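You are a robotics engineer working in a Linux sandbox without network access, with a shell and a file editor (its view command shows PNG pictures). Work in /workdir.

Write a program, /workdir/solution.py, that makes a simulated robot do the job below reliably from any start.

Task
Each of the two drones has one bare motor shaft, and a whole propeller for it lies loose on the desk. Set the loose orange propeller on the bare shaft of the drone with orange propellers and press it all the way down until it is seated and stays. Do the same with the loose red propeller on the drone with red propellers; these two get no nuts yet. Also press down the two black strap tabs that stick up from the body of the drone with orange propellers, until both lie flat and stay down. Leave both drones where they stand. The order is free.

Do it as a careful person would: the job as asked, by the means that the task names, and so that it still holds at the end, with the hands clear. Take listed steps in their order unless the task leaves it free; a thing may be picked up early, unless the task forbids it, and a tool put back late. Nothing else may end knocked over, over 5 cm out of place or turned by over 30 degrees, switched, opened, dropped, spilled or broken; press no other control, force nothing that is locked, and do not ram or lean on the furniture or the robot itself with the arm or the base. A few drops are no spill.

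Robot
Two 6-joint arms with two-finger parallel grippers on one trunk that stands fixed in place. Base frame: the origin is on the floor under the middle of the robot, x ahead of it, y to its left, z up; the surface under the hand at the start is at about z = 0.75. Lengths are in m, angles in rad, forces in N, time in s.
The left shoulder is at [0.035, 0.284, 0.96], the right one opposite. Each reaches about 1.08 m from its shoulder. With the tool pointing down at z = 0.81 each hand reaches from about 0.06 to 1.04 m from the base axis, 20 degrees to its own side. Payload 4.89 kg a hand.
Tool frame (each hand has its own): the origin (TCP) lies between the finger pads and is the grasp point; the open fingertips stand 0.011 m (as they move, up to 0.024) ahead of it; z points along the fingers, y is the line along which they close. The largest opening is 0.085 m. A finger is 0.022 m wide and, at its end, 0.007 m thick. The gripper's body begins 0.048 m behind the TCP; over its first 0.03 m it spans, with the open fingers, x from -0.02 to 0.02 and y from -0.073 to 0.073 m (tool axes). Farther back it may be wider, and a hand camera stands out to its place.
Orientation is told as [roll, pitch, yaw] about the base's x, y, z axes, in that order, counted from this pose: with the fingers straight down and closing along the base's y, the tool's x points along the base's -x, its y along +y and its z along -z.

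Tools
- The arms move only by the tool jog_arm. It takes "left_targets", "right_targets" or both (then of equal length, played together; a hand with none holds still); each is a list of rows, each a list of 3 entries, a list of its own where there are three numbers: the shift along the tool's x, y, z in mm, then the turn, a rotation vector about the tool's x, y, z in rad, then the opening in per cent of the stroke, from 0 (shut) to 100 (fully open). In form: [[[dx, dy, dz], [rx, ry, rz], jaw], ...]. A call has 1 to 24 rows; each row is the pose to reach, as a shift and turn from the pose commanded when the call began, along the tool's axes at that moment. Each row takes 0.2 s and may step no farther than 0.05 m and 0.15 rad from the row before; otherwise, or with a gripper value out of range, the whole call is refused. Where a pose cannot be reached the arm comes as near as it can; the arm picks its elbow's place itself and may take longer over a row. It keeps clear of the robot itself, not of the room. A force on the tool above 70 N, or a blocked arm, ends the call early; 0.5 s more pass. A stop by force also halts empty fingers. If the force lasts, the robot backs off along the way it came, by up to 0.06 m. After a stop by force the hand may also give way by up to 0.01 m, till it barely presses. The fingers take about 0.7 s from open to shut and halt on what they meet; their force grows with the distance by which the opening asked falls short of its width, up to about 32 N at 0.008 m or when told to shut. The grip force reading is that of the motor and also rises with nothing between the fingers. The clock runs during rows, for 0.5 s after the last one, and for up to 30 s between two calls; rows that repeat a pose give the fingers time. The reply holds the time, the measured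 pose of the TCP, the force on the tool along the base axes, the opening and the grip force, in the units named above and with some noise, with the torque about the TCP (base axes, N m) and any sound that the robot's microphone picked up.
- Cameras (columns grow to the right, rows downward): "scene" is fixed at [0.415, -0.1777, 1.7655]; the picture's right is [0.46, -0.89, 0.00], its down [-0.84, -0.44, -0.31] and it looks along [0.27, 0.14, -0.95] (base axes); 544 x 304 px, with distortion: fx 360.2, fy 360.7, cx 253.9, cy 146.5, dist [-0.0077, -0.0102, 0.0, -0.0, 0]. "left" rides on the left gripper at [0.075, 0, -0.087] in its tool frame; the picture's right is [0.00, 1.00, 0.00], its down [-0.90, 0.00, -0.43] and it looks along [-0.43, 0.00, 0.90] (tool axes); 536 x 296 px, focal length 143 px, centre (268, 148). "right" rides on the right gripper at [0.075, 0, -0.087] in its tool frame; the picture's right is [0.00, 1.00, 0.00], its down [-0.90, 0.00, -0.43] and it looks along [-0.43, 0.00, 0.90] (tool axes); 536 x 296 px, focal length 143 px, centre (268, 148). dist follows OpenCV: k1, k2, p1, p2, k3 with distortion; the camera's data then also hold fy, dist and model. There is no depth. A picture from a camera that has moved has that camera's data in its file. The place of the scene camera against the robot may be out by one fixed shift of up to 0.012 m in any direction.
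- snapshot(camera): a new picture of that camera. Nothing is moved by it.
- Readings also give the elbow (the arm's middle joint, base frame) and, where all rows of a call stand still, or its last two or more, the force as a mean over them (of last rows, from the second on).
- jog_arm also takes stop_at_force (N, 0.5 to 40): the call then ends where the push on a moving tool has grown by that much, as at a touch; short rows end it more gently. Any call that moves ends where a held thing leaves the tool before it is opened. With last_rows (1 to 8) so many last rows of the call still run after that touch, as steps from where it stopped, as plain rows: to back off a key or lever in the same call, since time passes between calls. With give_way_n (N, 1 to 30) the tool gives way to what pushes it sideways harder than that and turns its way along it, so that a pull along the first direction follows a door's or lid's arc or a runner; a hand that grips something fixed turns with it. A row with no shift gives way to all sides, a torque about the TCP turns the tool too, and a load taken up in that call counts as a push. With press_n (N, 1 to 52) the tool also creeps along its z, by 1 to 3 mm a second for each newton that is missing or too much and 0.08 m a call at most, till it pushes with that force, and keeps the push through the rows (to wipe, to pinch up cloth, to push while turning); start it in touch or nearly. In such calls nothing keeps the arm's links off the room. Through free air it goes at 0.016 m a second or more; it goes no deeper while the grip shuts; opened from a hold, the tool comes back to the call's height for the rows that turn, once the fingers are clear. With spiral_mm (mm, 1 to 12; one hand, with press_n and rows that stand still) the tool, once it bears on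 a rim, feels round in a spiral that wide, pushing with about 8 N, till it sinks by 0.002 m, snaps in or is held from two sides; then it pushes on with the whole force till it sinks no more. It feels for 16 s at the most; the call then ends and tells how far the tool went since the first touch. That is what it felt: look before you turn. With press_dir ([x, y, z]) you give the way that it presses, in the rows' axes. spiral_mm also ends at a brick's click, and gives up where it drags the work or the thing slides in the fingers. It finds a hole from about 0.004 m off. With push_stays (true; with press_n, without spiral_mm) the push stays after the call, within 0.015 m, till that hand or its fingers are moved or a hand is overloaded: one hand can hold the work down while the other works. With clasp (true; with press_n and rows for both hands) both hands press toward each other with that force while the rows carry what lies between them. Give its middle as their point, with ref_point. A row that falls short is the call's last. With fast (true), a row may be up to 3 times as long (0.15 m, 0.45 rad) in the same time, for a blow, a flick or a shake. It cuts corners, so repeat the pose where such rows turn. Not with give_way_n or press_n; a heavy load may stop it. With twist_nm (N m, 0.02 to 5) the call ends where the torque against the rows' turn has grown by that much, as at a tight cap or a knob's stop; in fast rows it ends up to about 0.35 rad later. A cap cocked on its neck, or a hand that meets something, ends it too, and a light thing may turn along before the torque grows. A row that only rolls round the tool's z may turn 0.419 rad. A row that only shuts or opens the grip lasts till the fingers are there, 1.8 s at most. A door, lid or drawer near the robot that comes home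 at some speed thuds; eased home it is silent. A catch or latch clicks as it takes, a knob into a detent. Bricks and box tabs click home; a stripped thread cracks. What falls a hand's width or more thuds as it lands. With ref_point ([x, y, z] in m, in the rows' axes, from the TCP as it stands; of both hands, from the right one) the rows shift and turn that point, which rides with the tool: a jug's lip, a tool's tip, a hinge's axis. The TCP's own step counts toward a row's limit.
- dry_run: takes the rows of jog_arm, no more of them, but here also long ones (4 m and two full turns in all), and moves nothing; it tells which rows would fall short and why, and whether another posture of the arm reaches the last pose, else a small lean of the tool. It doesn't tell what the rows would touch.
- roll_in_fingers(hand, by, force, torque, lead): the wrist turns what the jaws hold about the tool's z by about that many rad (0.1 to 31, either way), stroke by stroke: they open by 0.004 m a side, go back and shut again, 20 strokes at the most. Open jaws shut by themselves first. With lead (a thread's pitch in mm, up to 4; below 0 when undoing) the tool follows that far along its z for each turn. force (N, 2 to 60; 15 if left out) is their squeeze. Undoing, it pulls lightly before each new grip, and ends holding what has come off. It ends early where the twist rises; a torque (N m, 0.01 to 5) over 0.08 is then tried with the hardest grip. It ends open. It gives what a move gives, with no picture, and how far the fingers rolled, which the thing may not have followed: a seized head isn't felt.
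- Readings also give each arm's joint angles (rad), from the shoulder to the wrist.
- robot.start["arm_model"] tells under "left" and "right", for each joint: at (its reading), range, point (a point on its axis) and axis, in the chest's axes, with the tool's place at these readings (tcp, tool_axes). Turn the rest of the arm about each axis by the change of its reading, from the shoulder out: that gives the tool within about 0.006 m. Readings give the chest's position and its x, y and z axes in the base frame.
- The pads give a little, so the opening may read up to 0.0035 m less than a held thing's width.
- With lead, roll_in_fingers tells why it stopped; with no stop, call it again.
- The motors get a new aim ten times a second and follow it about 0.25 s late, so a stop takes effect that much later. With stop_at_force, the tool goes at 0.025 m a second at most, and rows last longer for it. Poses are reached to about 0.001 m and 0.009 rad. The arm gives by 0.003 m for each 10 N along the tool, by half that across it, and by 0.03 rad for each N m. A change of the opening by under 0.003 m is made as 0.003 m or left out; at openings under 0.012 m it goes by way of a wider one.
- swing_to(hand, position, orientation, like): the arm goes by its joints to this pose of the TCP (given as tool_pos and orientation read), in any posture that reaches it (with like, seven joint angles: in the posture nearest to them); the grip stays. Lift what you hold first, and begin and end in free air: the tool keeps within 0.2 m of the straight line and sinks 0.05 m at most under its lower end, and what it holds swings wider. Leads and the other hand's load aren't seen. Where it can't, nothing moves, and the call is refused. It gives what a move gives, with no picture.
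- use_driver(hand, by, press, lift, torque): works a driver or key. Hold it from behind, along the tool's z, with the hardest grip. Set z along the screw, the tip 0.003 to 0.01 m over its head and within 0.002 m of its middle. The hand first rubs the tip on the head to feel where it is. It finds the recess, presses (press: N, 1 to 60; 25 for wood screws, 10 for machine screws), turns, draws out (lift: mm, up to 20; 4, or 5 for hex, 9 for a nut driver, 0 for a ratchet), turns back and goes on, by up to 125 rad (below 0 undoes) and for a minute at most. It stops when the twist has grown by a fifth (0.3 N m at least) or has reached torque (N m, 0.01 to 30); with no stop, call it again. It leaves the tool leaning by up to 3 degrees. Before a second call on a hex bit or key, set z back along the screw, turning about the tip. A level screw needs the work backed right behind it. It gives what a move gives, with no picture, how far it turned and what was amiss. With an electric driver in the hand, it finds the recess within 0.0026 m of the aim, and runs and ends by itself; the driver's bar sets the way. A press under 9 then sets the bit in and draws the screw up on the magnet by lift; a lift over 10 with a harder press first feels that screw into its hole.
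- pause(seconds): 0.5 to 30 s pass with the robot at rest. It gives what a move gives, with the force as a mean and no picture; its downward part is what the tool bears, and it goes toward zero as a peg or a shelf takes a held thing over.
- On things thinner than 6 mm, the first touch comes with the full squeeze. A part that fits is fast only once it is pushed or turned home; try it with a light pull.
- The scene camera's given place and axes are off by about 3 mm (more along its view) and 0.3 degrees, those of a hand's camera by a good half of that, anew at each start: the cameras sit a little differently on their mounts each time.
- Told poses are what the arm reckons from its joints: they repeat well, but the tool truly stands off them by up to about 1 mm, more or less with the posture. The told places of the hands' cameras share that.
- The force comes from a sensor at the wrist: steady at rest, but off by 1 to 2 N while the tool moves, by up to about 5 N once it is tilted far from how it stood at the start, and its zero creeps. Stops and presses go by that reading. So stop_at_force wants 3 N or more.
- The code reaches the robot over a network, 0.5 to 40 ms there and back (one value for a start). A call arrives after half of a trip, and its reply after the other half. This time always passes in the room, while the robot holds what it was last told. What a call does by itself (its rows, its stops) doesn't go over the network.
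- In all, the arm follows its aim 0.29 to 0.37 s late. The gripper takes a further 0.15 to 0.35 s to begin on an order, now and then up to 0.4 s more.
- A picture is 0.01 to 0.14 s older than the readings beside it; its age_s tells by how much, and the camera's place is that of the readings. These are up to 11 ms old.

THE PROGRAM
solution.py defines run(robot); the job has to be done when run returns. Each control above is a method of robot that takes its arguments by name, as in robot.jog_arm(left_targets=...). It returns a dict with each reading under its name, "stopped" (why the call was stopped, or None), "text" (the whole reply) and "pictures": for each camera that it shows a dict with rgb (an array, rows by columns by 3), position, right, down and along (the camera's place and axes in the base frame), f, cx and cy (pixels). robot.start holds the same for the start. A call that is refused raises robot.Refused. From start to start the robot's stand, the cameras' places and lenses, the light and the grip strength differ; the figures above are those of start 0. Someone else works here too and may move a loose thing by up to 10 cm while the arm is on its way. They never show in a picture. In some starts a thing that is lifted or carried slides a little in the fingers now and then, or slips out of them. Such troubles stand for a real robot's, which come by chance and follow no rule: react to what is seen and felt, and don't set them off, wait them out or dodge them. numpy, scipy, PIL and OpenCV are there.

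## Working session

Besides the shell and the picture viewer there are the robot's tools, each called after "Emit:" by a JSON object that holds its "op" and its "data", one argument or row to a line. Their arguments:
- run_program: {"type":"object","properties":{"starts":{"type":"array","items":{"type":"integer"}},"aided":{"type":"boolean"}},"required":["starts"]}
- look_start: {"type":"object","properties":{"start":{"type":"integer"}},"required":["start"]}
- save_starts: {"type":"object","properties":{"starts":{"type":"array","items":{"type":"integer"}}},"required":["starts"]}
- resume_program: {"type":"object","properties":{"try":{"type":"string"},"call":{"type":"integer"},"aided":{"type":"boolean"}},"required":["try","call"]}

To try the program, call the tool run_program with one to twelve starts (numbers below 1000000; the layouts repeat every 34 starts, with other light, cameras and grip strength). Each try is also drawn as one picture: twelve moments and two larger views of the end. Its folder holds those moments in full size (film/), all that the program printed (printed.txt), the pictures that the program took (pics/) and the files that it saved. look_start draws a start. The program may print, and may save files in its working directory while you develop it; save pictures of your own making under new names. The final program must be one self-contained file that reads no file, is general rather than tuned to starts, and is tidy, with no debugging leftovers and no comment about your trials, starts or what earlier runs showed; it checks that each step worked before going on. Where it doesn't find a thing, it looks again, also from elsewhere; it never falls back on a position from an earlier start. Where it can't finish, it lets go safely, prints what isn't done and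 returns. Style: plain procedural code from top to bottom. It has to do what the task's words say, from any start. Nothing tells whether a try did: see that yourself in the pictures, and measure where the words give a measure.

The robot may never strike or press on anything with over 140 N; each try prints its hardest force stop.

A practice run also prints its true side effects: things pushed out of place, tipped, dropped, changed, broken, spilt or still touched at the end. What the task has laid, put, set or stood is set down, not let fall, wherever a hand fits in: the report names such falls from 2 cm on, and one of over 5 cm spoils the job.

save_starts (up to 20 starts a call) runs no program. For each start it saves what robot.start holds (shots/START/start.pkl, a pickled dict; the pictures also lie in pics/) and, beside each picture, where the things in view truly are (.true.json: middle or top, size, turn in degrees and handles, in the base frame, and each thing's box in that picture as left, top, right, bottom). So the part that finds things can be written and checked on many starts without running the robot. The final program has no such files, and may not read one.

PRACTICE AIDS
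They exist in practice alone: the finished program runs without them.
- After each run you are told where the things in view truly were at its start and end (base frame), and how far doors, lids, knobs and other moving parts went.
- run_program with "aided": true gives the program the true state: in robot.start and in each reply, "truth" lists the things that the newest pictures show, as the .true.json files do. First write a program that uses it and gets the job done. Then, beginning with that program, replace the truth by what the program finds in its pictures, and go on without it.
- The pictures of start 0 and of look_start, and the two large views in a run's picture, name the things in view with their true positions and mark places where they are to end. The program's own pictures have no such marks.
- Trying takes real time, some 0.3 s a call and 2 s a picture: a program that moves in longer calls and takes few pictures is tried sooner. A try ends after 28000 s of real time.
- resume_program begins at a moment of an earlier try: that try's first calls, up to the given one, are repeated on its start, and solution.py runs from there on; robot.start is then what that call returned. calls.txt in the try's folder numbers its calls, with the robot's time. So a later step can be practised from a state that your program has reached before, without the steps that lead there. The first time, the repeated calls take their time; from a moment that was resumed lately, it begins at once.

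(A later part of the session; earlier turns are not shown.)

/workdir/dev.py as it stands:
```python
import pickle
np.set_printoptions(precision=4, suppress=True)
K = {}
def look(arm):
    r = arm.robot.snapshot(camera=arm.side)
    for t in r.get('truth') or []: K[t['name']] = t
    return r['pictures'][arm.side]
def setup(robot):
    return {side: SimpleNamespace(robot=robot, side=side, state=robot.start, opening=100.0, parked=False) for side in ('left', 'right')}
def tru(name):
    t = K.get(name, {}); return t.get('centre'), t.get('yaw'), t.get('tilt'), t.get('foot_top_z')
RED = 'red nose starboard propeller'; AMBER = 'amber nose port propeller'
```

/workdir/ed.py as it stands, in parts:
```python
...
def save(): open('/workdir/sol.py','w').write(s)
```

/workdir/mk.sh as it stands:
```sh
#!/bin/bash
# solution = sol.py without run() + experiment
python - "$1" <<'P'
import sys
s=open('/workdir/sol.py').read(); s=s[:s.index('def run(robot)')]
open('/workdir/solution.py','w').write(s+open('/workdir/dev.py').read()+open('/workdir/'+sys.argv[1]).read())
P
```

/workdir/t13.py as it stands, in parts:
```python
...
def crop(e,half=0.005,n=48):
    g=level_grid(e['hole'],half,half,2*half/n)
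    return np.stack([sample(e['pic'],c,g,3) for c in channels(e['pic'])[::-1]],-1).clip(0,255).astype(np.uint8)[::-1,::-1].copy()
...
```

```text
truly, at the start (base frame, m): amber drone nose port motor middle [0.695, -0.205, 0.776], turned to -0.0 degrees (shut 0.0, open 360.0); red drone nose starboard motor middle [0.715, 0.209, 0.776], turned to 0.0 degrees (shut 0.0, open 360.0); amber drone nose strap tab middle [0.789, -0.075, 0.808], turned to 70.0 degrees (shut 0.0, open 70.0); amber drone tail strap tab middle [0.814, -0.201, 0.817], turned to 70.0 degrees (shut 0.0, open 70.0); red drone nose strap tab middle [0.777, 0.147, 0.796], turned to -0.0 degrees (shut 0.0, open 70.0); amber nose port propeller middle [0.7, -0.396, 0.757], turned -90.0 degrees; red drone nose battery strap middle [0.772, 0.122, 0.79], slid to -0.0 (shut -0.003, open 0.003); red nose port propeller middle [0.69, 0.019, 0.786], turned -89.0 degrees; amber drone nose battery strap middle [0.781, -0.13, 0.797], slid to -0.0 (shut -0.003, open 0.003); red drone nose port motor middle [0.686, 0.031, 0.775], turned to 0.3 degrees (shut 0.0, open 360.0); red-propeller drone middle [0.767, 0.109, 0.777], turned -99.0 degrees; red nose starboard propeller middle [0.713, 0.371, 0.754], turned -90.0 degrees; amber-propeller drone middle [0.775, -0.126, 0.777], turned -99.0 degrees; amber tail port propeller middle [0.818, -0.221, 0.788], turned -90.0 degrees; amber nose starboard propeller middle [0.727, -0.012, 0.788], turned -90.0 degrees; amber drone tail battery strap middle [0.823, -0.146, 0.797], slid to -0.0 (shut -0.003, open 0.003)
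truly, at the end (base frame, m): amber drone nose port motor middle [0.696, -0.206, 0.774], turned to -1.4 degrees (shut 0.0, open 360.0); red drone nose starboard motor middle [0.717, 0.21, 0.776], turned to 4.5 degrees (shut 0.0, open 360.0); amber drone nose strap tab middle [0.783, -0.106, 0.811], turned to -0.0 degrees (shut 0.0, open 70.0); amber drone tail strap tab middle [0.819, -0.166, 0.812], turned to -0.0 degrees (shut 0.0, open 70.0); drone video goggles middle [0.743, -0.592, 0.801], turned -20.0 degrees; amber nose port propeller middle [0.692, -0.221, 0.786], turned -102.0 degrees; red nose starboard propeller middle [0.716, 0.198, 0.786], turned -53.0 degrees; padded pouch middle [0.87, -0.377, 0.77]; propeller nut middle [0.828, -0.226, 0.798], turned -89.0 degrees; amber tail port propeller middle [0.819, -0.219, 0.79], turned -89.0 degrees; tied strap bundle middle [0.831, 0.247, 0.77], turned -88.0 degrees; yellow battery black lead middle [0.893, 0.498, 0.758]; amber drone tail port motor middle [0.829, -0.226, 0.778], turned to -0.0 degrees (shut 0.0, open 360.0); yellow battery red lead middle [0.901, 0.499, 0.762]; yellow battery plug middle [0.899, 0.424, 0.754], turned -180.0 degrees; red drone nose strap tab middle [0.777, 0.147, 0.796], turned to -0.0 degrees (shut 0.0, open 70.0)
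truly, parts that move: amber drone nose port motor turns from 0 (shut) to 360 (open) degrees: -0 at the start, -1.4 to 0.8 on the way, -1.4 at the end; red drone nose starboard motor turns from 0 (shut) to 360 (open) degrees: 0 at the start, 0 to 4.5 on the way, 4.5 at the end; amber drone nose strap tab turns from 0 (shut) to 70 (open) degrees: 70 at the start, -0 to 70 on the way, -0 at the end; amber drone tail strap tab turns from 0 (shut) to 70 (open) degrees: 70 at the start, -0 to 70 on the way, -0 at the end; red drone nose strap tab turns from 0 (shut) to 70 (open) degrees: -0 at the start, -0 to -0 on the way, -0 at the end; red drone nose battery strap slides from -3 (shut) to 3 (open) mm: -0 at the start, -0 to -0 on the way, -0 at the end; amber drone nose battery strap slides from -3 (shut) to 3 (open) mm: -0 at the start, -0 to 0.7 on the way, 0.7 at the end; red drone nose port motor turns from 0 (shut) to 360 (open) degrees: 0.3 at the start, 0.3 to 0.3 on the way, 0.3 at the end
Both propellers are seated and both tabs lie flat.

start 65: the program ran to its end; ended at 156 s after 91 calls; force stops 0; side effects: none; picture: runs/087_start65/film.png
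truly, at the start (base frame, m): amber drone nose port motor middle [0.745, -0.205, 0.776], turned to -0.0 degrees (shut 0.0, open 360.0); red drone nose starboard motor middle [0.765, 0.209, 0.776], turned to 0.0 degrees (shut 0.0, open 360.0); amber drone nose strap tab middle [0.839, -0.075, 0.808], turned to 70.0 degrees (shut 0.0, open 70.0); amber drone tail strap tab middle [0.864, -0.201, 0.817], turned to 70.0 degrees (shut 0.0, open 70.0); red nose port propeller middle [0.74, 0.019, 0.786], turned -89.0 degrees; red drone nose port motor middle [0.736, 0.031, 0.775], turned to 0.3 degrees (shut 0.0, open 360.0); amber nose port propeller middle [0.75, -0.396, 0.757], turned -90.0 degrees; red drone nose strap tab middle [0.827, 0.147, 0.796], turned to -0.0 degrees (shut 0.0, open 70.0); red drone nose battery strap middle [0.822, 0.122, 0.79], slid to -0.0 (shut -0.003, open 0.003); amber nose starboard propeller middle [0.777, -0.012, 0.788], turned -90.0 degrees; red-propeller drone middle [0.817, 0.109, 0.777], turned -99.0 degrees; amber drone nose battery strap middle [0.831, -0.13, 0.797], slid to -0.0 (shut -0.003, open 0.003); red drone tail strap tab middle [0.857, 0.065, 0.797], turned to -0.0 degrees (shut 0.0, open 70.0); red drone tail battery strap middle [0.861, 0.09, 0.792], slid to -0.0 (shut -0.003, open 0.003); amber-propeller drone middle [0.825, -0.126, 0.777], turned -99.0 degrees; amber tail port propeller middle [0.868, -0.221, 0.788], turned -90.0 degrees
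truly, at the end (base frame, m): amber drone nose port motor middle [0.748, -0.208, 0.776], turned to -5.2 degrees (shut 0.0, open 360.0); red drone nose starboard motor middle [0.767, 0.209, 0.776], turned to 3.7 degrees (shut 0.0, open 360.0); amber drone nose strap tab middle [0.834, -0.105, 0.81], turned to -0.0 degrees (shut 0.0, open 70.0); amber drone tail strap tab middle [0.871, -0.165, 0.81], turned to -0.0 degrees (shut 0.0, open 70.0); drone video goggles middle [0.793, -0.592, 0.801], turned -20.0 degrees; amber nose port propeller middle [0.745, -0.223, 0.788], turned -102.0 degrees; red nose starboard propeller middle [0.767, 0.198, 0.786], turned -54.0 degrees; padded pouch middle [0.92, -0.377, 0.77]; amber tail port propeller middle [0.872, -0.218, 0.788], turned -88.0 degrees; tied strap bundle middle [0.88, 0.247, 0.77], turned -88.0 degrees
truly, parts that move: amber drone nose port motor turns from 0 (shut) to 360 (open) degrees: -0 at the start, -5.2 to -0 on the way, -5.2 at the end; red drone nose starboard motor turns from 0 (shut) to 360 (open) degrees: 0 at the start, -3 to 3.7 on the way, 3.7 at the end; amber drone nose strap tab turns from 0 (shut) to 70 (open) degrees: 70 at the start, -0 to 70 on the way, -0 at the end; amber drone tail strap tab turns from 0 (shut) to 70 (open) degrees: 70 at the start, -0 to 70 on the way, -0 at the end; red drone nose port motor turns from 0 (shut) to 360 (open) degrees: 0.3 at the start, 0.3 to 0.3 on the way, 0.3 at the end; red drone nose strap tab turns from 0 (shut) to 70 (open) degrees: -0 at the start, -0 to -0 on the way, -0 at the end; red drone nose battery strap slides from -3 (shut) to 3 (open) mm: -0 at the start, -0 to -0 on the way, -0 at the end; amber drone nose battery strap slides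 from -3 (shut) to 3 (open) mm: -0 at the start, -0 to 0.1 on the way, 0.1 at the end
Both propellers are seated and both tabs lie flat.

start 66: the program ran to its end; ended at 309 s after 213 calls; force stops 0; side effects: none; picture: runs/087_start66/film.png
truly, at the start (base frame, m): amber drone nose port motor middle [0.695, -0.205, 0.776], turned to -0.0 degrees (shut 0.0, open 360.0); red drone nose starboard motor middle [0.715, 0.209, 0.776], turned to 0.0 degrees (shut 0.0, open 360.0); amber drone nose strap tab middle [0.789, -0.075, 0.808], turned to 70.0 degrees (shut 0.0, open 70.0); amber drone tail strap tab middle [0.814, -0.201, 0.817], turned to 70.0 degrees (shut 0.0, open 70.0); red nose port propeller middle [0.69, 0.019, 0.786], turned -89.0 degrees; red drone nose port motor middle [0.686, 0.031, 0.775], turned to 0.3 degrees (shut 0.0, open 360.0); amber nose port propeller middle [0.7, -0.396, 0.757], turned -90.0 degrees; red drone nose strap tab middle [0.777, 0.147, 0.796], turned to -0.0 degrees (shut 0.0, open 70.0); red drone nose battery strap middle [0.772, 0.122, 0.79], slid to -0.0 (shut -0.003, open 0.003); amber nose starboard propeller middle [0.727, -0.012, 0.788], turned -90.0 degrees; red-propeller drone middle [0.767, 0.109, 0.777], turned -99.0 degrees; amber drone nose starboard motor middle [0.723, -0.024, 0.776], turned to -0.1 degrees (shut 0.0, open 360.0); red drone tail strap tab middle [0.807, 0.065, 0.797], turned to -0.0 degrees (shut 0.0, open 70.0); red drone tail battery strap middle [0.811, 0.09, 0.792], slid to -0.0 (shut -0.003, open 0.003); amber tail port propeller middle [0.818, -0.221, 0.788], turned -90.0 degrees; amber drone tail port motor middle [0.827, -0.228, 0.776], turned to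 -0.0 degrees (shut 0.0, open 360.0)
truly, at the end (base frame, m): amber drone nose port motor middle [0.696, -0.208, 0.774], turned to 38.5 degrees (shut 0.0, open 360.0); red drone nose starboard motor middle [0.717, 0.209, 0.776], turned to -4.0 degrees (shut 0.0, open 360.0); amber drone nose strap tab middle [0.781, -0.106, 0.811], turned to -0.0 degrees (shut 0.0, open 70.0); amber drone tail strap tab middle [0.819, -0.166, 0.812], turned to -0.0 degrees (shut 0.0, open 70.0); drone video goggles middle [0.743, -0.592, 0.801], turned -20.0 degrees; amber nose port propeller middle [0.692, -0.223, 0.785], turned -103.0 degrees; red nose starboard propeller middle [0.716, 0.198, 0.786], turned -54.0 degrees; padded pouch middle [0.87, -0.377, 0.77]; propeller nut middle [0.829, -0.225, 0.798], turned -88.0 degrees; amber tail port propeller middle [0.82, -0.219, 0.79], turned -88.0 degrees; yellow battery black lead middle [0.893, 0.498, 0.758]; tied strap bundle middle [0.831, 0.247, 0.77], turned -88.0 degrees; amber drone tail port motor middle [0.83, -0.225, 0.778], turned to -0.0 degrees (shut 0.0, open 360.0); yellow battery red lead middle [0.901, 0.499, 0.762]; yellow battery plug middle [0.899, 0.424, 0.754], turned -180.0 degrees; red drone nose strap tab middle [0.777, 0.147, 0.796], turned to -0.0 degrees (shut 0.0, open 70.0)
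truly, parts that move: amber drone nose port motor turns from 0 (shut) to 360 (open) degrees: -0 at the start, -0 to 38.5 on the way, 38.5 at the end; red drone nose starboard motor turns from 0 (shut) to 360 (open) degrees: 0 at the start, -6.1 to 0 on the way, -4 at the end; amber drone nose strap tab turns from 0 (shut) to 70 (open) degrees: 70 at the start, -0 to 70 on the way, -0 at the end; amber drone tail strap tab turns from 0 (shut) to 70 (open) degrees: 70 at the start, -0 to 70 on the way, -0 at the end; red drone nose port motor turns from 0 (shut) to 360 (open) degrees: 0.3 at the start, 0.3 to 0.3 on the way, 0.3 at the end; red drone nose strap tab turns from 0 (shut) to 70 (open) degrees: -0 at the start, -0 to -0 on the way, -0 at the end; red drone nose battery strap slides from -3 (shut) to 3 (open) mm: -0 at the start, -0 to -0 on the way, -0 at the end; amber drone nose starboard motor turns from 0 (shut) to 360 (open) degrees: -0.1 at the start, -5.8 to -0.1 on the way, -5.8 at the end
Both propellers are seated and both tabs lie flat.

start 67: the program ran to its end; ended at 166 s after 101 calls; force stops 0; side effects: none; picture: runs/087_start67/film.png
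truly, at the start (base frame, m): amber drone nose port motor middle [0.695, -0.205, 0.776], turned to -0.0 degrees (shut 0.0, open 360.0); red drone nose starboard motor middle [0.715, 0.209, 0.776], turned to 0.0 degrees (shut 0.0, open 360.0); amber drone nose strap tab middle [0.789, -0.075, 0.808], turned to 70.0 degrees (shut 0.0, open 70.0); amber drone tail strap tab middle [0.814, -0.201, 0.817], turned to 70.0 degrees (shut 0.0, open 70.0); amber nose port propeller middle [0.7, -0.396, 0.757], turned -90.0 degrees; amber tail port propeller middle [0.818, -0.221, 0.788], turned -90.0 degrees; red nose port propeller middle [0.69, 0.019, 0.786], turned -89.0 degrees; amber drone tail port motor middle [0.827, -0.228, 0.776], turned to -0.0 degrees (shut 0.0, open 360.0); red drone nose port motor middle [0.686, 0.031, 0.775], turned to 0.3 degrees (shut 0.0, open 360.0); amber drone nose battery strap middle [0.781, -0.13, 0.797], slid to -0.0 (shut -0.003, open 0.003); red drone nose strap tab middle [0.777, 0.147, 0.796], turned to -0.0 degrees (shut 0.0, open 70.0); red drone nose battery strap middle [0.772, 0.122, 0.79], slid to -0.0 (shut -0.003, open 0.003); padded pouch middle [0.87, -0.377, 0.77]; amber-propeller drone middle [0.775, -0.126, 0.777], turned -99.0 degrees; amber drone tail battery strap middle [0.823, -0.146, 0.797], slid to -0.0 (shut -0.003, open 0.003); red-propeller drone middle [0.767, 0.109, 0.777], turned -99.0 degrees
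truly, at the end (base frame, m): amber drone nose port motor middle [0.696, -0.207, 0.774], turned to -0.1 degrees (shut 0.0, open 360.0); red drone nose starboard motor middle [0.716, 0.209, 0.776], turned to 1.1 degrees (shut 0.0, open 360.0); amber drone nose strap tab middle [0.782, -0.106, 0.811], turned to -0.0 degrees (shut 0.0, open 70.0); amber drone tail strap tab middle [0.818, -0.167, 0.812], turned to -0.0 degrees (shut 0.0, open 70.0); drone video goggles middle [0.743, -0.592, 0.801], turned -20.0 degrees; amber nose port propeller middle [0.691, -0.222, 0.786], turned -102.0 degrees; red nose starboard propeller middle [0.715, 0.198, 0.786], turned -56.0 degrees; padded pouch middle [0.87, -0.377, 0.77]; propeller nut middle [0.828, -0.226, 0.798], turned -89.0 degrees; amber tail port propeller middle [0.819, -0.22, 0.79], turned -89.0 degrees; amber drone tail port motor middle [0.829, -0.226, 0.778], turned to -0.0 degrees (shut 0.0, open 360.0); tied strap bundle middle [0.831, 0.247, 0.77], turned -88.0 degrees; yellow battery black lead middle [0.893, 0.498, 0.758]; yellow battery red lead middle [0.901, 0.499, 0.762]; yellow battery plug middle [0.899, 0.424, 0.754], turned -180.0 degrees; red drone nose strap tab middle [0.777, 0.147, 0.796], turned to -0.0 degrees (shut 0.0, open 70.0)
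truly, parts that move: amber drone nose port motor turns from 0 (shut) to 360 (open) degrees: -0 at the start, -0.3 to 2.5 on the way, -0.1 at the end; red drone nose starboard motor turns from 0 (shut) to 360 (open) degrees: 0 at the start, 0 to 1.1 on the way, 1.1 at the end; amber drone nose strap tab turns from 0 (shut) to 70 (open) degrees: 70 at the start, -0 to 70 on the way, -0 at the end; amber drone tail strap tab turns from 0 (shut) to 70 (open) degrees: 70 at the start, -0 to 70 on the way, -0 at the end; amber drone tail port motor turns from 0 (shut) to 360 (open) degrees: -0 at the start, -0 to -0 on the way, -0 at the end; red drone nose port motor turns from 0 (shut) to 360 (open) degrees: 0.3 at the start, 0.3 to 0.3 on the way, 0.3 at the end; amber drone nose battery strap slides from -3 (shut) to 3 (open) mm: -0 at the start, -0 to 0.3 on the way, 0.3 at the end; red drone nose strap tab turns from 0 (shut) to 70 (open) degrees: -0 at the start, -0 to -0 on the way, -0 at the end
Both propellers are seated and both tabs lie flat.

start 68: the program ran to its end; ended at 162 s after 99 calls; force stops 0; side effects: none; picture: runs/087_start68/film.png
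truly, at the start (base frame, m): amber drone nose port motor middle [0.745, -0.255, 0.776], turned to -0.0 degrees (shut 0.0, open 360.0); red drone nose starboard motor middle [0.765, 0.159, 0.776], turned to 0.0 degrees (shut 0.0, open 360.0); amber drone nose strap tab middle [0.839, -0.125, 0.808], turned to 70.0 degrees (shut 0.0, open 70.0); amber drone tail strap tab middle [0.864, -0.251, 0.817], turned to 70.0 degrees (shut 0.0, open 70.0); amber nose port propeller middle [0.75, -0.446, 0.757], turned -90.0 degrees; red drone nose strap tab middle [0.827, 0.097, 0.796], turned to -0.0 degrees (shut 0.0, open 70.0); amber tail port propeller middle [0.868, -0.271, 0.788], turned -90.0 degrees; red drone nose battery strap middle [0.822, 0.072, 0.79], slid to -0.0 (shut -0.003, open 0.003); amber drone tail port motor middle [0.877, -0.278, 0.776], turned to -0.0 degrees (shut 0.0, open 360.0); amber drone nose battery strap middle [0.831, -0.18, 0.797], slid to -0.0 (shut -0.003, open 0.003); red nose starboard propeller middle [0.763, 0.321, 0.754], turned -90.0 degrees; red nose port propeller middle [0.74, -0.031, 0.786], turned -89.0 degrees; red-propeller drone middle [0.817, 0.059, 0.777], turned -99.0 degrees; amber drone tail battery strap middle [0.873, -0.196, 0.797], slid to -0.0 (shut -0.003, open 0.003); red drone nose port motor middle [0.736, -0.019, 0.775], turned to 0.3 degrees (shut 0.0, open 360.0); amber-propeller drone middle [0.825, -0.176, 0.777], turned -99.0 degrees
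truly, at the end (base frame, m): amber drone nose port motor middle [0.746, -0.256, 0.774], turned to -2.0 degrees (shut 0.0, open 360.0); red drone nose starboard motor middle [0.766, 0.159, 0.776], turned to 1.7 degrees (shut 0.0, open 360.0); amber drone nose strap tab middle [0.832, -0.156, 0.811], turned to -0.0 degrees (shut 0.0, open 70.0); amber drone tail strap tab middle [0.869, -0.217, 0.812], turned to -0.0 degrees (shut 0.0, open 70.0); amber nose port propeller middle [0.742, -0.271, 0.786], turned -101.0 degrees; drone video goggles middle [0.793, -0.642, 0.801], turned -20.0 degrees; propeller nut middle [0.878, -0.276, 0.798], turned -89.0 degrees; amber tail port propeller middle [0.869, -0.269, 0.79], turned -89.0 degrees; red nose starboard propeller middle [0.766, 0.148, 0.786], turned -53.0 degrees; amber drone tail port motor middle [0.879, -0.276, 0.778], turned to -0.0 degrees (shut 0.0, open 360.0); padded pouch middle [0.92, -0.427, 0.77]; amber drone nose battery strap middle [0.829, -0.179, 0.798], slid to 0.0001 (shut -0.003, open 0.003); amber-propeller drone middle [0.825, -0.175, 0.777], turned -98.0 degrees
truly, parts that move: amber drone nose port motor turns from 0 (shut) to 360 (open) degrees: -0 at the start, -2 to 0.2 on the way, -2 at the end; red drone nose starboard motor turns from 0 (shut) to 360 (open) degrees: 0 at the start, -0.1 to 1.7 on the way, 1.7 at the end; amber drone nose strap tab turns from 0 (shut) to 70 (open) degrees: 70 at the start, -0 to 70 on the way, -0 at the end; amber drone tail strap tab turns from 0 (shut) to 70 (open) degrees: 70 at the start, -0 to 70 on the way, -0 at the end; red drone nose strap tab turns from 0 (shut) to 70 (open) degrees: -0 at the start, -0 to -0 on the way, -0 at the end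; red drone nose battery strap slides from -3 (shut) to 3 (open) mm: -0 at the start, -0 to -0 on the way, -0 at the end; amber drone tail port motor turns from 0 (shut) to 360 (open) degrees: -0 at the start, -0 to -0 on the way, -0 at the end; amber drone nose battery strap slides from -3 (shut) to 3 (open) mm: -0 at the start, -0 to 0.1 on the way, 0.1 at the end
Both propellers are seated and both tabs lie flat.

start 69: the program ran to its end; ended at 186 s after 117 calls; force stops 0; side effects: none; picture: runs/087_start69/film.png
truly, at the start (base frame, m): amber drone nose port motor middle [0.695, -0.155, 0.776], turned to -0.0 degrees (shut 0.0, open 360.0); red drone nose starboard motor middle [0.715, 0.259, 0.776], turned to 0.0 degrees (shut 0.0, open 360.0); amber drone nose strap tab middle [0.789, -0.025, 0.808], turned to 70.0 degrees (shut 0.0, open 70.0); amber drone tail strap tab middle [0.814, -0.151, 0.817], turned to 70.0 degrees (shut 0.0, open 70.0); red nose port propeller middle [0.69, 0.069, 0.786], turned -89.0 degrees; red drone nose strap tab middle [0.777, 0.197, 0.796], turned to -0.0 degrees (shut 0.0, open 70.0); red drone nose battery strap middle [0.772, 0.172, 0.79], slid to -0.0 (shut -0.003, open 0.003); red drone nose port motor middle [0.686, 0.081, 0.775], turned to 0.3 degrees (shut 0.0, open 360.0); red-propeller drone middle [0.767, 0.159, 0.777], turned -99.0 degrees; amber nose port propeller middle [0.7, -0.346, 0.757], turned -90.0 degrees; red nose starboard propeller middle [0.713, 0.421, 0.754], turned -90.0 degrees; red drone tail battery strap middle [0.812, 0.14, 0.792], slid to -0.0 (shut -0.003, open 0.003); red drone tail strap tab middle [0.807, 0.115, 0.797], turned to -0.0 degrees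 (shut 0.0, open 70.0); amber nose starboard propeller middle [0.727, 0.038, 0.788], turned -90.0 degrees; amber drone nose battery strap middle [0.781, -0.08, 0.797], slid to -0.0 (shut -0.003, open 0.003); red tail starboard propeller middle [0.845, 0.249, 0.786], turned -90.0 degrees
truly, at the end (base frame, m): amber drone nose port motor middle [0.696, -0.156, 0.774], turned to -1.1 degrees (shut 0.0, open 360.0); red drone nose starboard motor middle [0.717, 0.26, 0.776], turned to 1.3 degrees (shut 0.0, open 360.0); amber drone nose strap tab middle [0.783, -0.056, 0.811], turned to -0.0 degrees (shut 0.0, open 70.0); amber drone tail strap tab middle [0.819, -0.117, 0.812], turned to -0.0 degrees (shut 0.0, open 70.0); drone video goggles middle [0.743, -0.542, 0.801], turned -20.0 degrees; red nose starboard propeller middle [0.716, 0.248, 0.786], turned -53.0 degrees; tied strap bundle middle [0.831, 0.297, 0.77], turned -88.0 degrees; red drone nose strap tab middle [0.777, 0.197, 0.796], turned to -0.0 degrees (shut 0.0, open 70.0); amber nose port propeller middle [0.692, -0.171, 0.786], turned -103.0 degrees; padded pouch middle [0.87, -0.327, 0.77]; red drone nose battery strap middle [0.772, 0.172, 0.79], slid to -0.0 (shut -0.003, open 0.003); red tail starboard propeller middle [0.845, 0.248, 0.786], turned -90.0 degrees; yellow battery plug middle [0.899, 0.474, 0.754], turned -180.0 degrees; yellow battery black lead middle [0.893, 0.548, 0.758]; red drone tail starboard motor middle [0.848, 0.235, 0.776], turned to 0.8 degrees (shut 0.0, open 360.0); red-propeller drone middle [0.766, 0.159, 0.777], turned -100.0 degrees
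truly, parts that move: amber drone nose port motor turns from 0 (shut) to 360 (open) degrees: -0 at the start, -1.1 to -0 on the way, -1.1 at the end; red drone nose starboard motor turns from 0 (shut) to 360 (open) degrees: 0 at the start, 0 to 1.7 on the way, 1.3 at the end; amber drone nose strap tab turns from 0 (shut) to 70 (open) degrees: 70 at the start, -0 to 70 on the way, -0 at the end; amber drone tail strap tab turns from 0 (shut) to 70 (open) degrees: 70 at the start, -0 to 70 on the way, -0 at the end; red drone nose strap tab turns from 0 (shut) to 70 (open) degrees: -0 at the start, -0 to -0 on the way, -0 at the end; red drone nose battery strap slides from -3 (shut) to 3 (open) mm: -0 at the start, -0 to -0 on the way, -0 at the end; red drone nose port motor turns from 0 (shut) to 360 (open) degrees: 0.3 at the start, 0.3 to 0.3 on the way, 0.3 at the end; red drone tail battery strap slides from -3 (shut) to 3 (open) mm: -0 at the start, -0.1 to -0 on the way, -0.1 at the end
Both propellers are seated and both tabs lie flat.

start 70: the program ran to its end; ended at 627 s after 354 calls; force stops 0; side effects: amber drone prop2 tipped; picture: runs/087_start70/film.png
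truly, at the start (base frame, m): amber drone nose port motor middle [0.745, -0.205, 0.776], turned to -0.0 degrees (shut 0.0, open 360.0); red drone nose starboard motor middle [0.765, 0.209, 0.776], turned to 0.0 degrees (shut 0.0, open 360.0); amber drone nose strap tab middle [0.839, -0.075, 0.808], turned to 70.0 degrees (shut 0.0, open 70.0); amber drone tail strap tab middle [0.864, -0.201, 0.817], turned to 70.0 degrees (shut 0.0, open 70.0); red drone nose strap tab middle [0.827, 0.147, 0.796], turned to -0.0 degrees (shut 0.0, open 70.0); red drone nose battery strap middle [0.822, 0.122, 0.79], slid to -0.0 (shut -0.003, open 0.003); red-propeller drone middle [0.817, 0.109, 0.777], turned -99.0 degrees; red nose port propeller middle [0.74, 0.019, 0.786], turned -89.0 degrees; red drone nose port motor middle [0.736, 0.031, 0.775], turned to 0.3 degrees (shut 0.0, open 360.0); red nose starboard propeller middle [0.763, 0.371, 0.754], turned -90.0 degrees; red drone tail battery strap middle [0.861, 0.09, 0.792], slid to -0.0 (shut -0.003, open 0.003); red tail starboard propeller middle [0.894, 0.199, 0.786], turned -90.0 degrees; red drone tail strap tab middle [0.857, 0.065, 0.797], turned to -0.0 degrees (shut 0.0, open 70.0); tied strap bundle middle [0.881, 0.246, 0.77], turned -88.0 degrees; red drone tail starboard motor middle [0.897, 0.187, 0.776], turned to -0.3 degrees (shut 0.0, open 360.0); red drone power socket middle [0.915, 0.099, 0.807], turned to 8.0 degrees (shut -15.0, open 45.0)
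truly, at the end (base frame, m): amber drone nose port motor middle [0.745, -0.205, 0.776], turned to 7.8 degrees (shut 0.0, open 360.0); red drone nose starboard motor middle [0.769, 0.21, 0.776], turned to 6.1 degrees (shut 0.0, open 360.0); amber drone nose strap tab middle [0.835, -0.106, 0.81], turned to -0.0 degrees (shut 0.0, open 70.0); amber drone tail strap tab middle [0.87, -0.168, 0.81], turned to -0.0 degrees (shut 0.0, open 70.0); drone video goggles middle [0.793, -0.592, 0.801], turned -20.0 degrees; amber nose port propeller middle [0.743, -0.23, 0.775], turned -152.0 degrees; red nose starboard propeller middle [0.769, 0.199, 0.786], turned -52.0 degrees; padded pouch middle [0.92, -0.377, 0.77]; propeller nut middle [0.878, -0.227, 0.795], turned -90.0 degrees; amber tail port propeller middle [0.868, -0.22, 0.788], turned -90.0 degrees; tied strap bundle middle [0.881, 0.248, 0.77], turned -88.0 degrees
truly, parts that move: amber drone nose port motor turns from 0 (shut) to 360 (open) degrees: -0 at the start, -0 to 10.4 on the way, 7.8 at the end; red drone nose starboard motor turns from 0 (shut) to 360 (open) degrees: 0 at the start, 0 to 6.1 on the way, 6.1 at the end; amber drone nose strap tab turns from 0 (shut) to 70 (open) degrees: 70 at the start, -0 to 70 on the way, -0 at the end; amber drone tail strap tab turns from 0 (shut) to 70 (open) degrees: 70 at the start, -0 to 70 on the way, -0 at the end; red drone nose strap tab turns from 0 (shut) to 70 (open) degrees: -0 at the start, -0 to -0 on the way, -0 at the end; red drone nose battery strap slides from -3 (shut) to 3 (open) mm: -0 at the start, -0.1 to -0 on the way, -0.1 at the end; red drone nose port motor turns from 0 (shut) to 360 (open) degrees: 0.3 at the start, 0.3 to 0.3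 on the way, 0.3 at the end; red drone tail battery strap slides from -3 (shut) to 3 (open) mm: -0 at the start, -0 to -0 on the way, 0 at the end
Not done: the orange propeller is not seated

start 71: the program ran to its end; ended at 329 s after 204 calls; force stops 0; side effects: none; picture: runs/087_start71/film.png
truly, at the start (base frame, m): amber drone nose port motor middle [0.695, -0.205, 0.776], turned to -0.0 degrees (shut 0.0, open 360.0); red drone nose starboard motor middle [0.715, 0.209, 0.776], turned to 0.0 degrees (shut 0.0, open 360.0); amber drone nose strap tab middle [0.789, -0.075, 0.808], turned to 70.0 degrees (shut 0.0, open 70.0); amber drone tail strap tab middle [0.814, -0.201, 0.817], turned to 70.0 degrees (shut 0.0, open 70.0); amber nose port propeller middle [0.7, -0.396, 0.757], turned -90.0 degrees; red nose port propeller middle [0.69, 0.019, 0.786], turned -89.0 degrees; red drone nose port motor middle [0.686, 0.031, 0.775], turned to 0.3 degrees (shut 0.0, open 360.0); red drone nose strap tab middle [0.777, 0.147, 0.796], turned to -0.0 degrees (shut 0.0, open 70.0); red drone nose battery strap middle [0.772, 0.122, 0.79], slid to -0.0 (shut -0.003, open 0.003); red-propeller drone middle [0.767, 0.109, 0.777], turned -99.0 degrees; amber nose starboard propeller middle [0.727, -0.012, 0.788], turned -90.0 degrees; amber drone nose starboard motor middle [0.723, -0.024, 0.776], turned to -0.1 degrees (shut 0.0, open 360.0); red drone tail battery strap middle [0.811, 0.09, 0.792], slid to -0.0 (shut -0.003, open 0.003); red drone tail strap tab middle [0.807, 0.065, 0.797], turned to -0.0 degrees (shut 0.0, open 70.0); amber tail port propeller middle [0.818, -0.221, 0.788], turned -90.0 degrees; amber drone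 tail port motor middle [0.827, -0.228, 0.776], turned to -0.0 degrees (shut 0.0, open 360.0)
truly, at the end (base frame, m): amber drone nose port motor middle [0.695, -0.207, 0.774], turned to 0.5 degrees (shut 0.0, open 360.0); red drone nose starboard motor middle [0.717, 0.21, 0.776], turned to -1.3 degrees (shut 0.0, open 360.0); amber drone nose strap tab middle [0.782, -0.106, 0.811], turned to -0.0 degrees (shut 0.0, open 70.0); amber drone tail strap tab middle [0.818, -0.167, 0.812], turned to -0.0 degrees (shut 0.0, open 70.0); drone video goggles middle [0.743, -0.592, 0.801], turned -20.0 degrees; amber nose port propeller middle [0.684, -0.197, 0.785], turned 138.0 degrees; red nose starboard propeller middle [0.717, 0.199, 0.786], turned -53.0 degrees; padded pouch middle [0.87, -0.377, 0.77]; propeller nut middle [0.828, -0.226, 0.798], turned -88.0 degrees; amber tail port propeller middle [0.819, -0.22, 0.79], turned -88.0 degrees; tied strap bundle middle [0.831, 0.247, 0.77], turned -88.0 degrees; yellow battery black lead middle [0.893, 0.498, 0.758]; amber drone tail port motor middle [0.829, -0.226, 0.778], turned to 0.0 degrees (shut 0.0, open 360.0); yellow battery red lead middle [0.901, 0.499, 0.762]; yellow battery plug middle [0.899, 0.424, 0.754], turned -180.0 degrees; red drone nose strap tab middle [0.777, 0.147, 0.796], turned to -0.0 degrees (shut 0.0, open 70.0)
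truly, parts that move: amber drone nose port motor turns from 0 (shut) to 360 (open) degrees: -0 at the start, -6.6 to 0.6 on the way, 0.5 at the end; red drone nose starboard motor turns from 0 (shut) to 360 (open) degrees: 0 at the start, -1.3 to 0.4 on the way, -1.3 at the end; amber drone nose strap tab turns from 0 (shut) to 70 (open) degrees: 70 at the start, -0 to 70 on the way, -0 at the end; amber drone tail strap tab turns from 0 (shut) to 70 (open) degrees: 70 at the start, -0 to 70 on the way, -0 at the end; red drone nose port motor turns from 0 (shut) to 360 (open) degrees: 0.3 at the start, 0.3 to 0.3 on the way, 0.3 at the end; red drone nose strap tab turns from 0 (shut) to 70 (open) degrees: -0 at the start, -0 to -0 on the way, -0 at the end; red drone nose battery strap slides from -3 (shut) to 3 (open) mm: -0 at the start, -0 to -0 on the way, -0 at the end; amber drone nose starboard motor turns from 0 (shut) to 360 (open) degrees: -0.1 at the start, -2.2 to -0.1 on the way, -2.2 at the end
Both propellers are seated and both tabs lie flat.

start 72: the program ran to its end; ended at 280 s after 168 calls; force stops 0; side effects: none; picture: runs/087_start72/film.png
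truly, at the start (base frame, m): amber drone nose port motor middle [0.745, -0.255, 0.776], turned to -0.0 degrees (shut 0.0, open 360.0); red drone nose starboard motor middle [0.765, 0.159, 0.776], turned to 0.0 degrees (shut 0.0, open 360.0); amber drone nose strap tab middle [0.839, -0.125, 0.808], turned to 70.0 degrees (shut 0.0, open 70.0); amber drone tail strap tab middle [0.864, -0.251, 0.817], turned to 70.0 degrees (shut 0.0, open 70.0); red nose port propeller middle [0.74, -0.031, 0.786], turned -89.0 degrees; red drone nose port motor middle [0.736, -0.019, 0.775], turned to 0.3 degrees (shut 0.0, open 360.0); red drone nose strap tab middle [0.827, 0.097, 0.796], turned to -0.0 degrees (shut 0.0, open 70.0); red drone nose battery strap middle [0.822, 0.072, 0.79], slid to -0.0 (shut -0.003, open 0.003); red-propeller drone middle [0.817, 0.059, 0.777], turned -99.0 degrees; amber nose starboard propeller middle [0.777, -0.062, 0.788], turned -90.0 degrees; amber drone nose starboard motor middle [0.773, -0.074, 0.776], turned to -0.1 degrees (shut 0.0, open 360.0); red drone tail strap tab middle [0.857, 0.015, 0.797], turned to -0.0 degrees (shut 0.0, open 70.0); red drone tail battery strap middle [0.861, 0.04, 0.792], slid to -0.0 (shut -0.003, open 0.003); red tail starboard propeller middle [0.894, 0.149, 0.786], turned -90.0 degrees; red tail port propeller middle [0.864, -0.029, 0.786], turned -90.0 degrees; green craft mat middle [0.836, -0.051, 0.754], turned -86.0 degrees
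truly, at the end (base frame, m): amber drone nose port motor middle [0.746, -0.256, 0.774], turned to -1.6 degrees (shut 0.0, open 360.0); red drone nose starboard motor middle [0.766, 0.16, 0.776], turned to -2.9 degrees (shut 0.0, open 360.0); amber drone nose strap tab middle [0.833, -0.155, 0.811], turned to -0.0 degrees (shut 0.0, open 70.0); amber drone tail strap tab middle [0.869, -0.216, 0.812], turned to -0.0 degrees (shut 0.0, open 70.0); amber nose port propeller middle [0.742, -0.271, 0.786], turned -102.0 degrees; drone video goggles middle [0.793, -0.642, 0.801], turned -20.0 degrees; propeller nut middle [0.879, -0.275, 0.798], turned -89.0 degrees; amber tail port propeller middle [0.869, -0.269, 0.79], turned -89.0 degrees; red nose starboard propeller middle [0.765, 0.148, 0.786], turned -55.0 degrees; amber drone tail port motor middle [0.879, -0.275, 0.778], turned to -0.0 degrees (shut 0.0, open 360.0); padded pouch middle [0.92, -0.427, 0.77]; amber drone nose battery strap middle [0.83, -0.178, 0.798], slid to 0.0006 (shut -0.003, open 0.003); amber-propeller drone middle [0.825, -0.174, 0.777], turned -98.0 degrees
truly, parts that move: amber drone nose port motor turns from 0 (shut) to 360 (open) degrees: -0 at the start, -1.6 to -0 on the way, -1.6 at the end; red drone nose starboard motor turns from 0 (shut) to 360 (open) degrees: 0 at the start, -4.1 to 0 on the way, -2.9 at the end; amber drone nose strap tab turns from 0 (shut) to 70 (open) degrees: 70 at the start, -0 to 70 on the way, -0 at the end; amber drone tail strap tab turns from 0 (shut) to 70 (open) degrees: 70 at the start, -0 to 70 on the way, -0 at the end; red drone nose port motor turns from 0 (shut) to 360 (open) degrees: 0.3 at the start, 0.3 to 0.3 on the way, 0.3 at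 the end; red drone nose strap tab turns from 0 (shut) to 70 (open) degrees: -0 at the start, -0 to -0 on the way, -0 at the end; red drone nose battery strap slides from -3 (shut) to 3 (open) mm: -0 at the start, -0 to -0 on the way, -0 at the end; amber drone nose starboard motor turns from 0 (shut) to 360 (open) degrees: -0.1 at the start, -0.6 to -0.1 on the way, -0.4 at the end
Both propellers are seated and both tabs lie flat.
```

```bash
cd /workdir && cat sheet.py; wc -l runs/087_start70/calls.txt; cut -c1-150 runs/087_start70/calls.txt | sed -n 1,20p; ls runs/087_start70/pics | grep png | wc -l
```

```text
import glob,os,sys
from PIL import Image,ImageDraw
def sheet(d,out,W=200,H=150,cols=8):
    fs=sorted(f for f in glob.glob(f'{d}/pics/*.png') if not os.path.basename(f).startswith('000'))
    rows=(len(fs)+cols-1)//cols
    sh=Image.new('RGB',(cols*W,rows*H))
    for i,f in enumerate(fs):
        im=Image.open(f).convert('RGB').crop((268-120,30,268+120,210)).resize((W,H))
        ImageDraw.Draw(im).text((2,2),os.path.basename(f)[:-4],fill=(255,255,0))
        sh.paste(im,((i%cols)*W,(i//cols)*H))
    sh.save(out)
for a in sys.argv[1:]:
    d=sorted(glob.glob(f'runs/*_start{a}'))[-1]
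    sheet(d,f'sheet_{a}.png')
354 runs/087_start70/calls.txt
1 2.3 s jog_arm
2 4.6 s jog_arm
3 4.6 s snapshot
4 6.5 s jog_arm
5 6.5 s snapshot
6 10.0 s jog_arm
7 13.3 s jog_arm
8 13.3 s snapshot
9 17.1 s jog_arm
10 20.2 s jog_arm
11 20.2 s snapshot
12 22.2 s jog_arm
13 25.1 s jog_arm
14 29.1 s jog_arm
15 31.0 s jog_arm
16 32.7 s jog_arm
17 34.4 s jog_arm
18 37.2 s jog_arm
19 40.8 s jog_arm
20 42.7 s jog_arm
106
```

View /workdir/runs/087_start70/film.png

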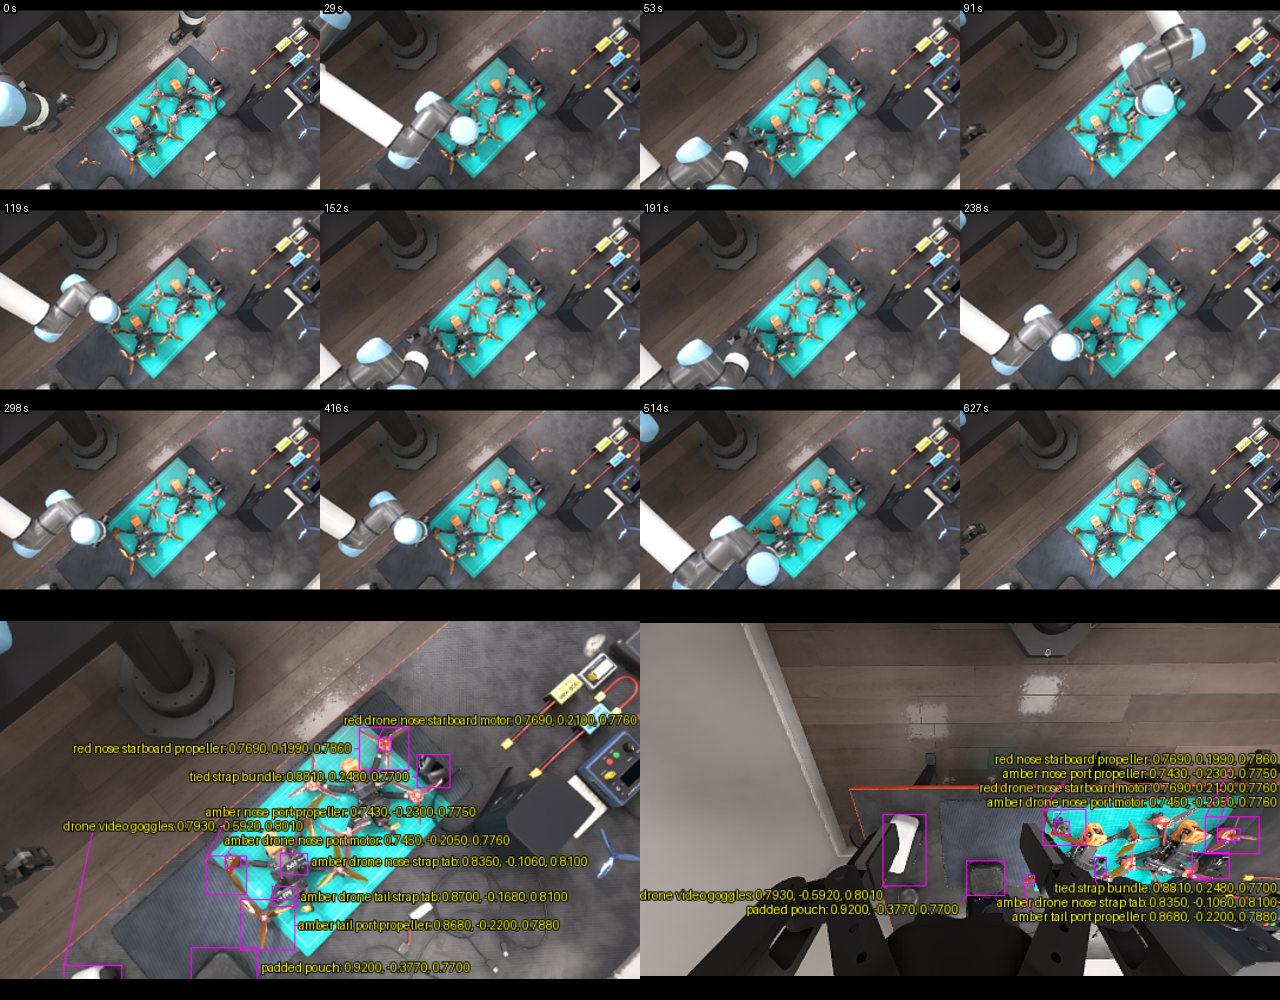

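```bash
cd /workdir && python - <<'P'
import glob,os
from PIL import Image,ImageDraw
fs=sorted(f for f in glob.glob('runs/087_start70/pics/*.png') if not os.path.basename(f).startswith('000'))
print([os.path.basename(f)[:-4] for f in fs])
fs=fs[4:46]
W,H,cols=230,190,7
sh=Image.new('RGB',(cols*W,6*H))
for i,f in enumerate(fs):
    im=Image.open(f).convert('RGB').crop((268-90,45,268+90,195)).resize((W,H),Image.LANCZOS)
    ImageDraw.Draw(im).text((2,2),os.path.basename(f)[:-4],fill=(255,255,0))
    sh.paste(im,((i%cols)*W,(i//cols)*H))
sh.save('v.png')
P
```

```text
['003_right', '006_right', '010_left', '014_right', '030_right', '032_right', '034_right', '038_right', '043_right', '046_right', '051_right', '058_right', '061_right', '065_left', '067_left', '069_left', '073_right', '075_right', '078_right', '096_right', '098_right', '101_right', '106_right', '109_right', '113_right', '118_right', '124_right', '130_right', '136_right', '138_right', '140_right', '142_right', '145_right', '154_right', '157_right', '159_right', '161_right', '163_right', '173_right', '175_right', '177_right', '179_right', '181_right', '191_right', '193_right', '195_right', '197_right', '199_right', '208_right', '210_right', '213_right', '215_right', '217_right', '226_right', '228_right', '230_right', '232_right', '234_right', '243_right', '245_right', '247_right', '249_right', '252_right', '261_right', '263_right', '265_right', '267_right', '269_right', '278_right', '280_right', '282_right', '284_right', '286_right', '295_right', '297_right', '299_right', '301_right', '303_right', '312_right', '314_right', '316_right', '318_right', '321_right', '329_right', '331_right', '334_right', '336_right', '338_right', '346_right', '348_right', '351_right', '353_right', '355_right', '364_left', '367_left',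 '370_left', '374_left', '376_left', '380_left', '384_left', '391_left', '397_left', '400_right']
```

View /workdir/v.png

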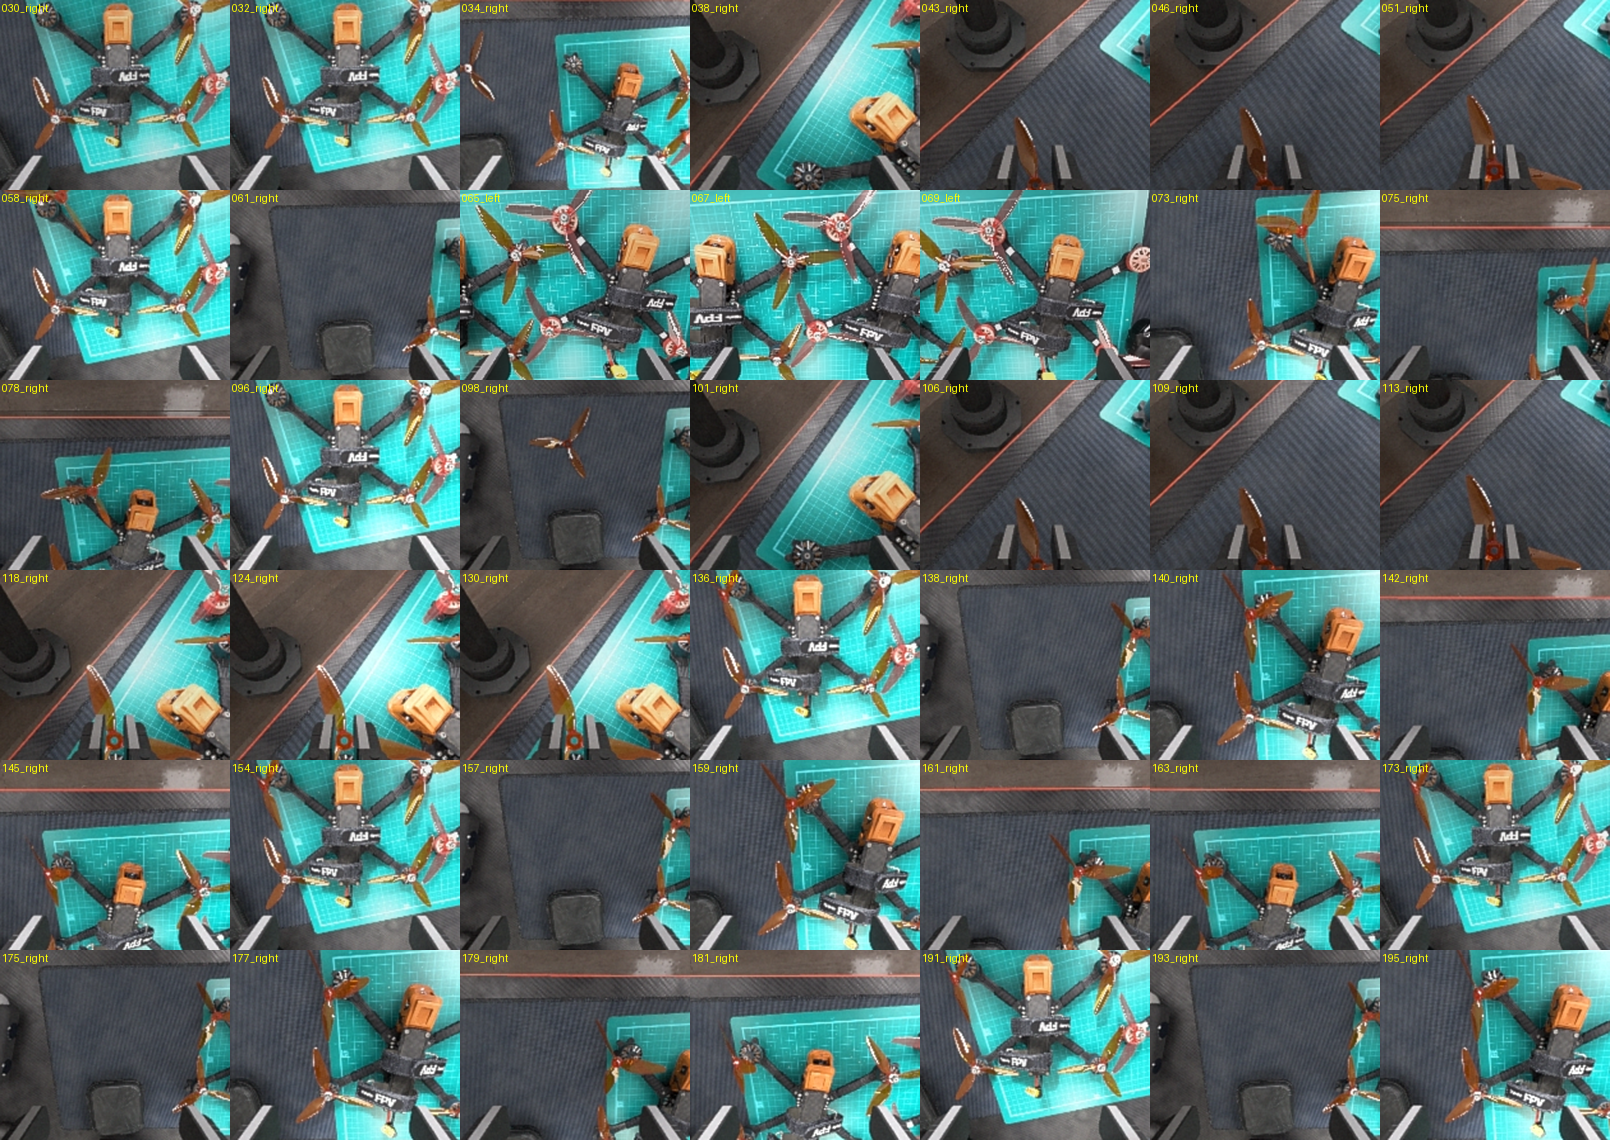

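```bash
cd /workdir && grep -n snapshot runs/087_start70/calls.txt | sed -n '26,36p'; sed -n 108,122p runs/087_start70/calls.txt; ./mk.sh e207.py
```

```text
94:94 172.0 s snapshot
100:100 179.3 s snapshot
105:105 185.6 s snapshot
110:110 194.0 s snapshot
112:112 196.7 s snapshot
114:114 198.9 s snapshot
116:116 200.4 s snapshot
118:118 202.2 s snapshot
126:126 222.7 s snapshot
128:128 225.3 s snapshot
130:130 227.5 s snapshot
108 191.3 s jog_arm
109 194.0 s jog_arm
110 194.0 s snapshot
111 196.7 s jog_arm
112 196.7 s snapshot
113 198.9 s jog_arm
114 198.9 s snapshot
115 200.4 s jog_arm
116 200.4 s snapshot
117 202.1 s jog_arm
118 202.2 s snapshot
119 205.7 s jog_arm
120 210.3 s jog_arm
121 213.3 s jog_arm
122 215.6 s jog_arm
```

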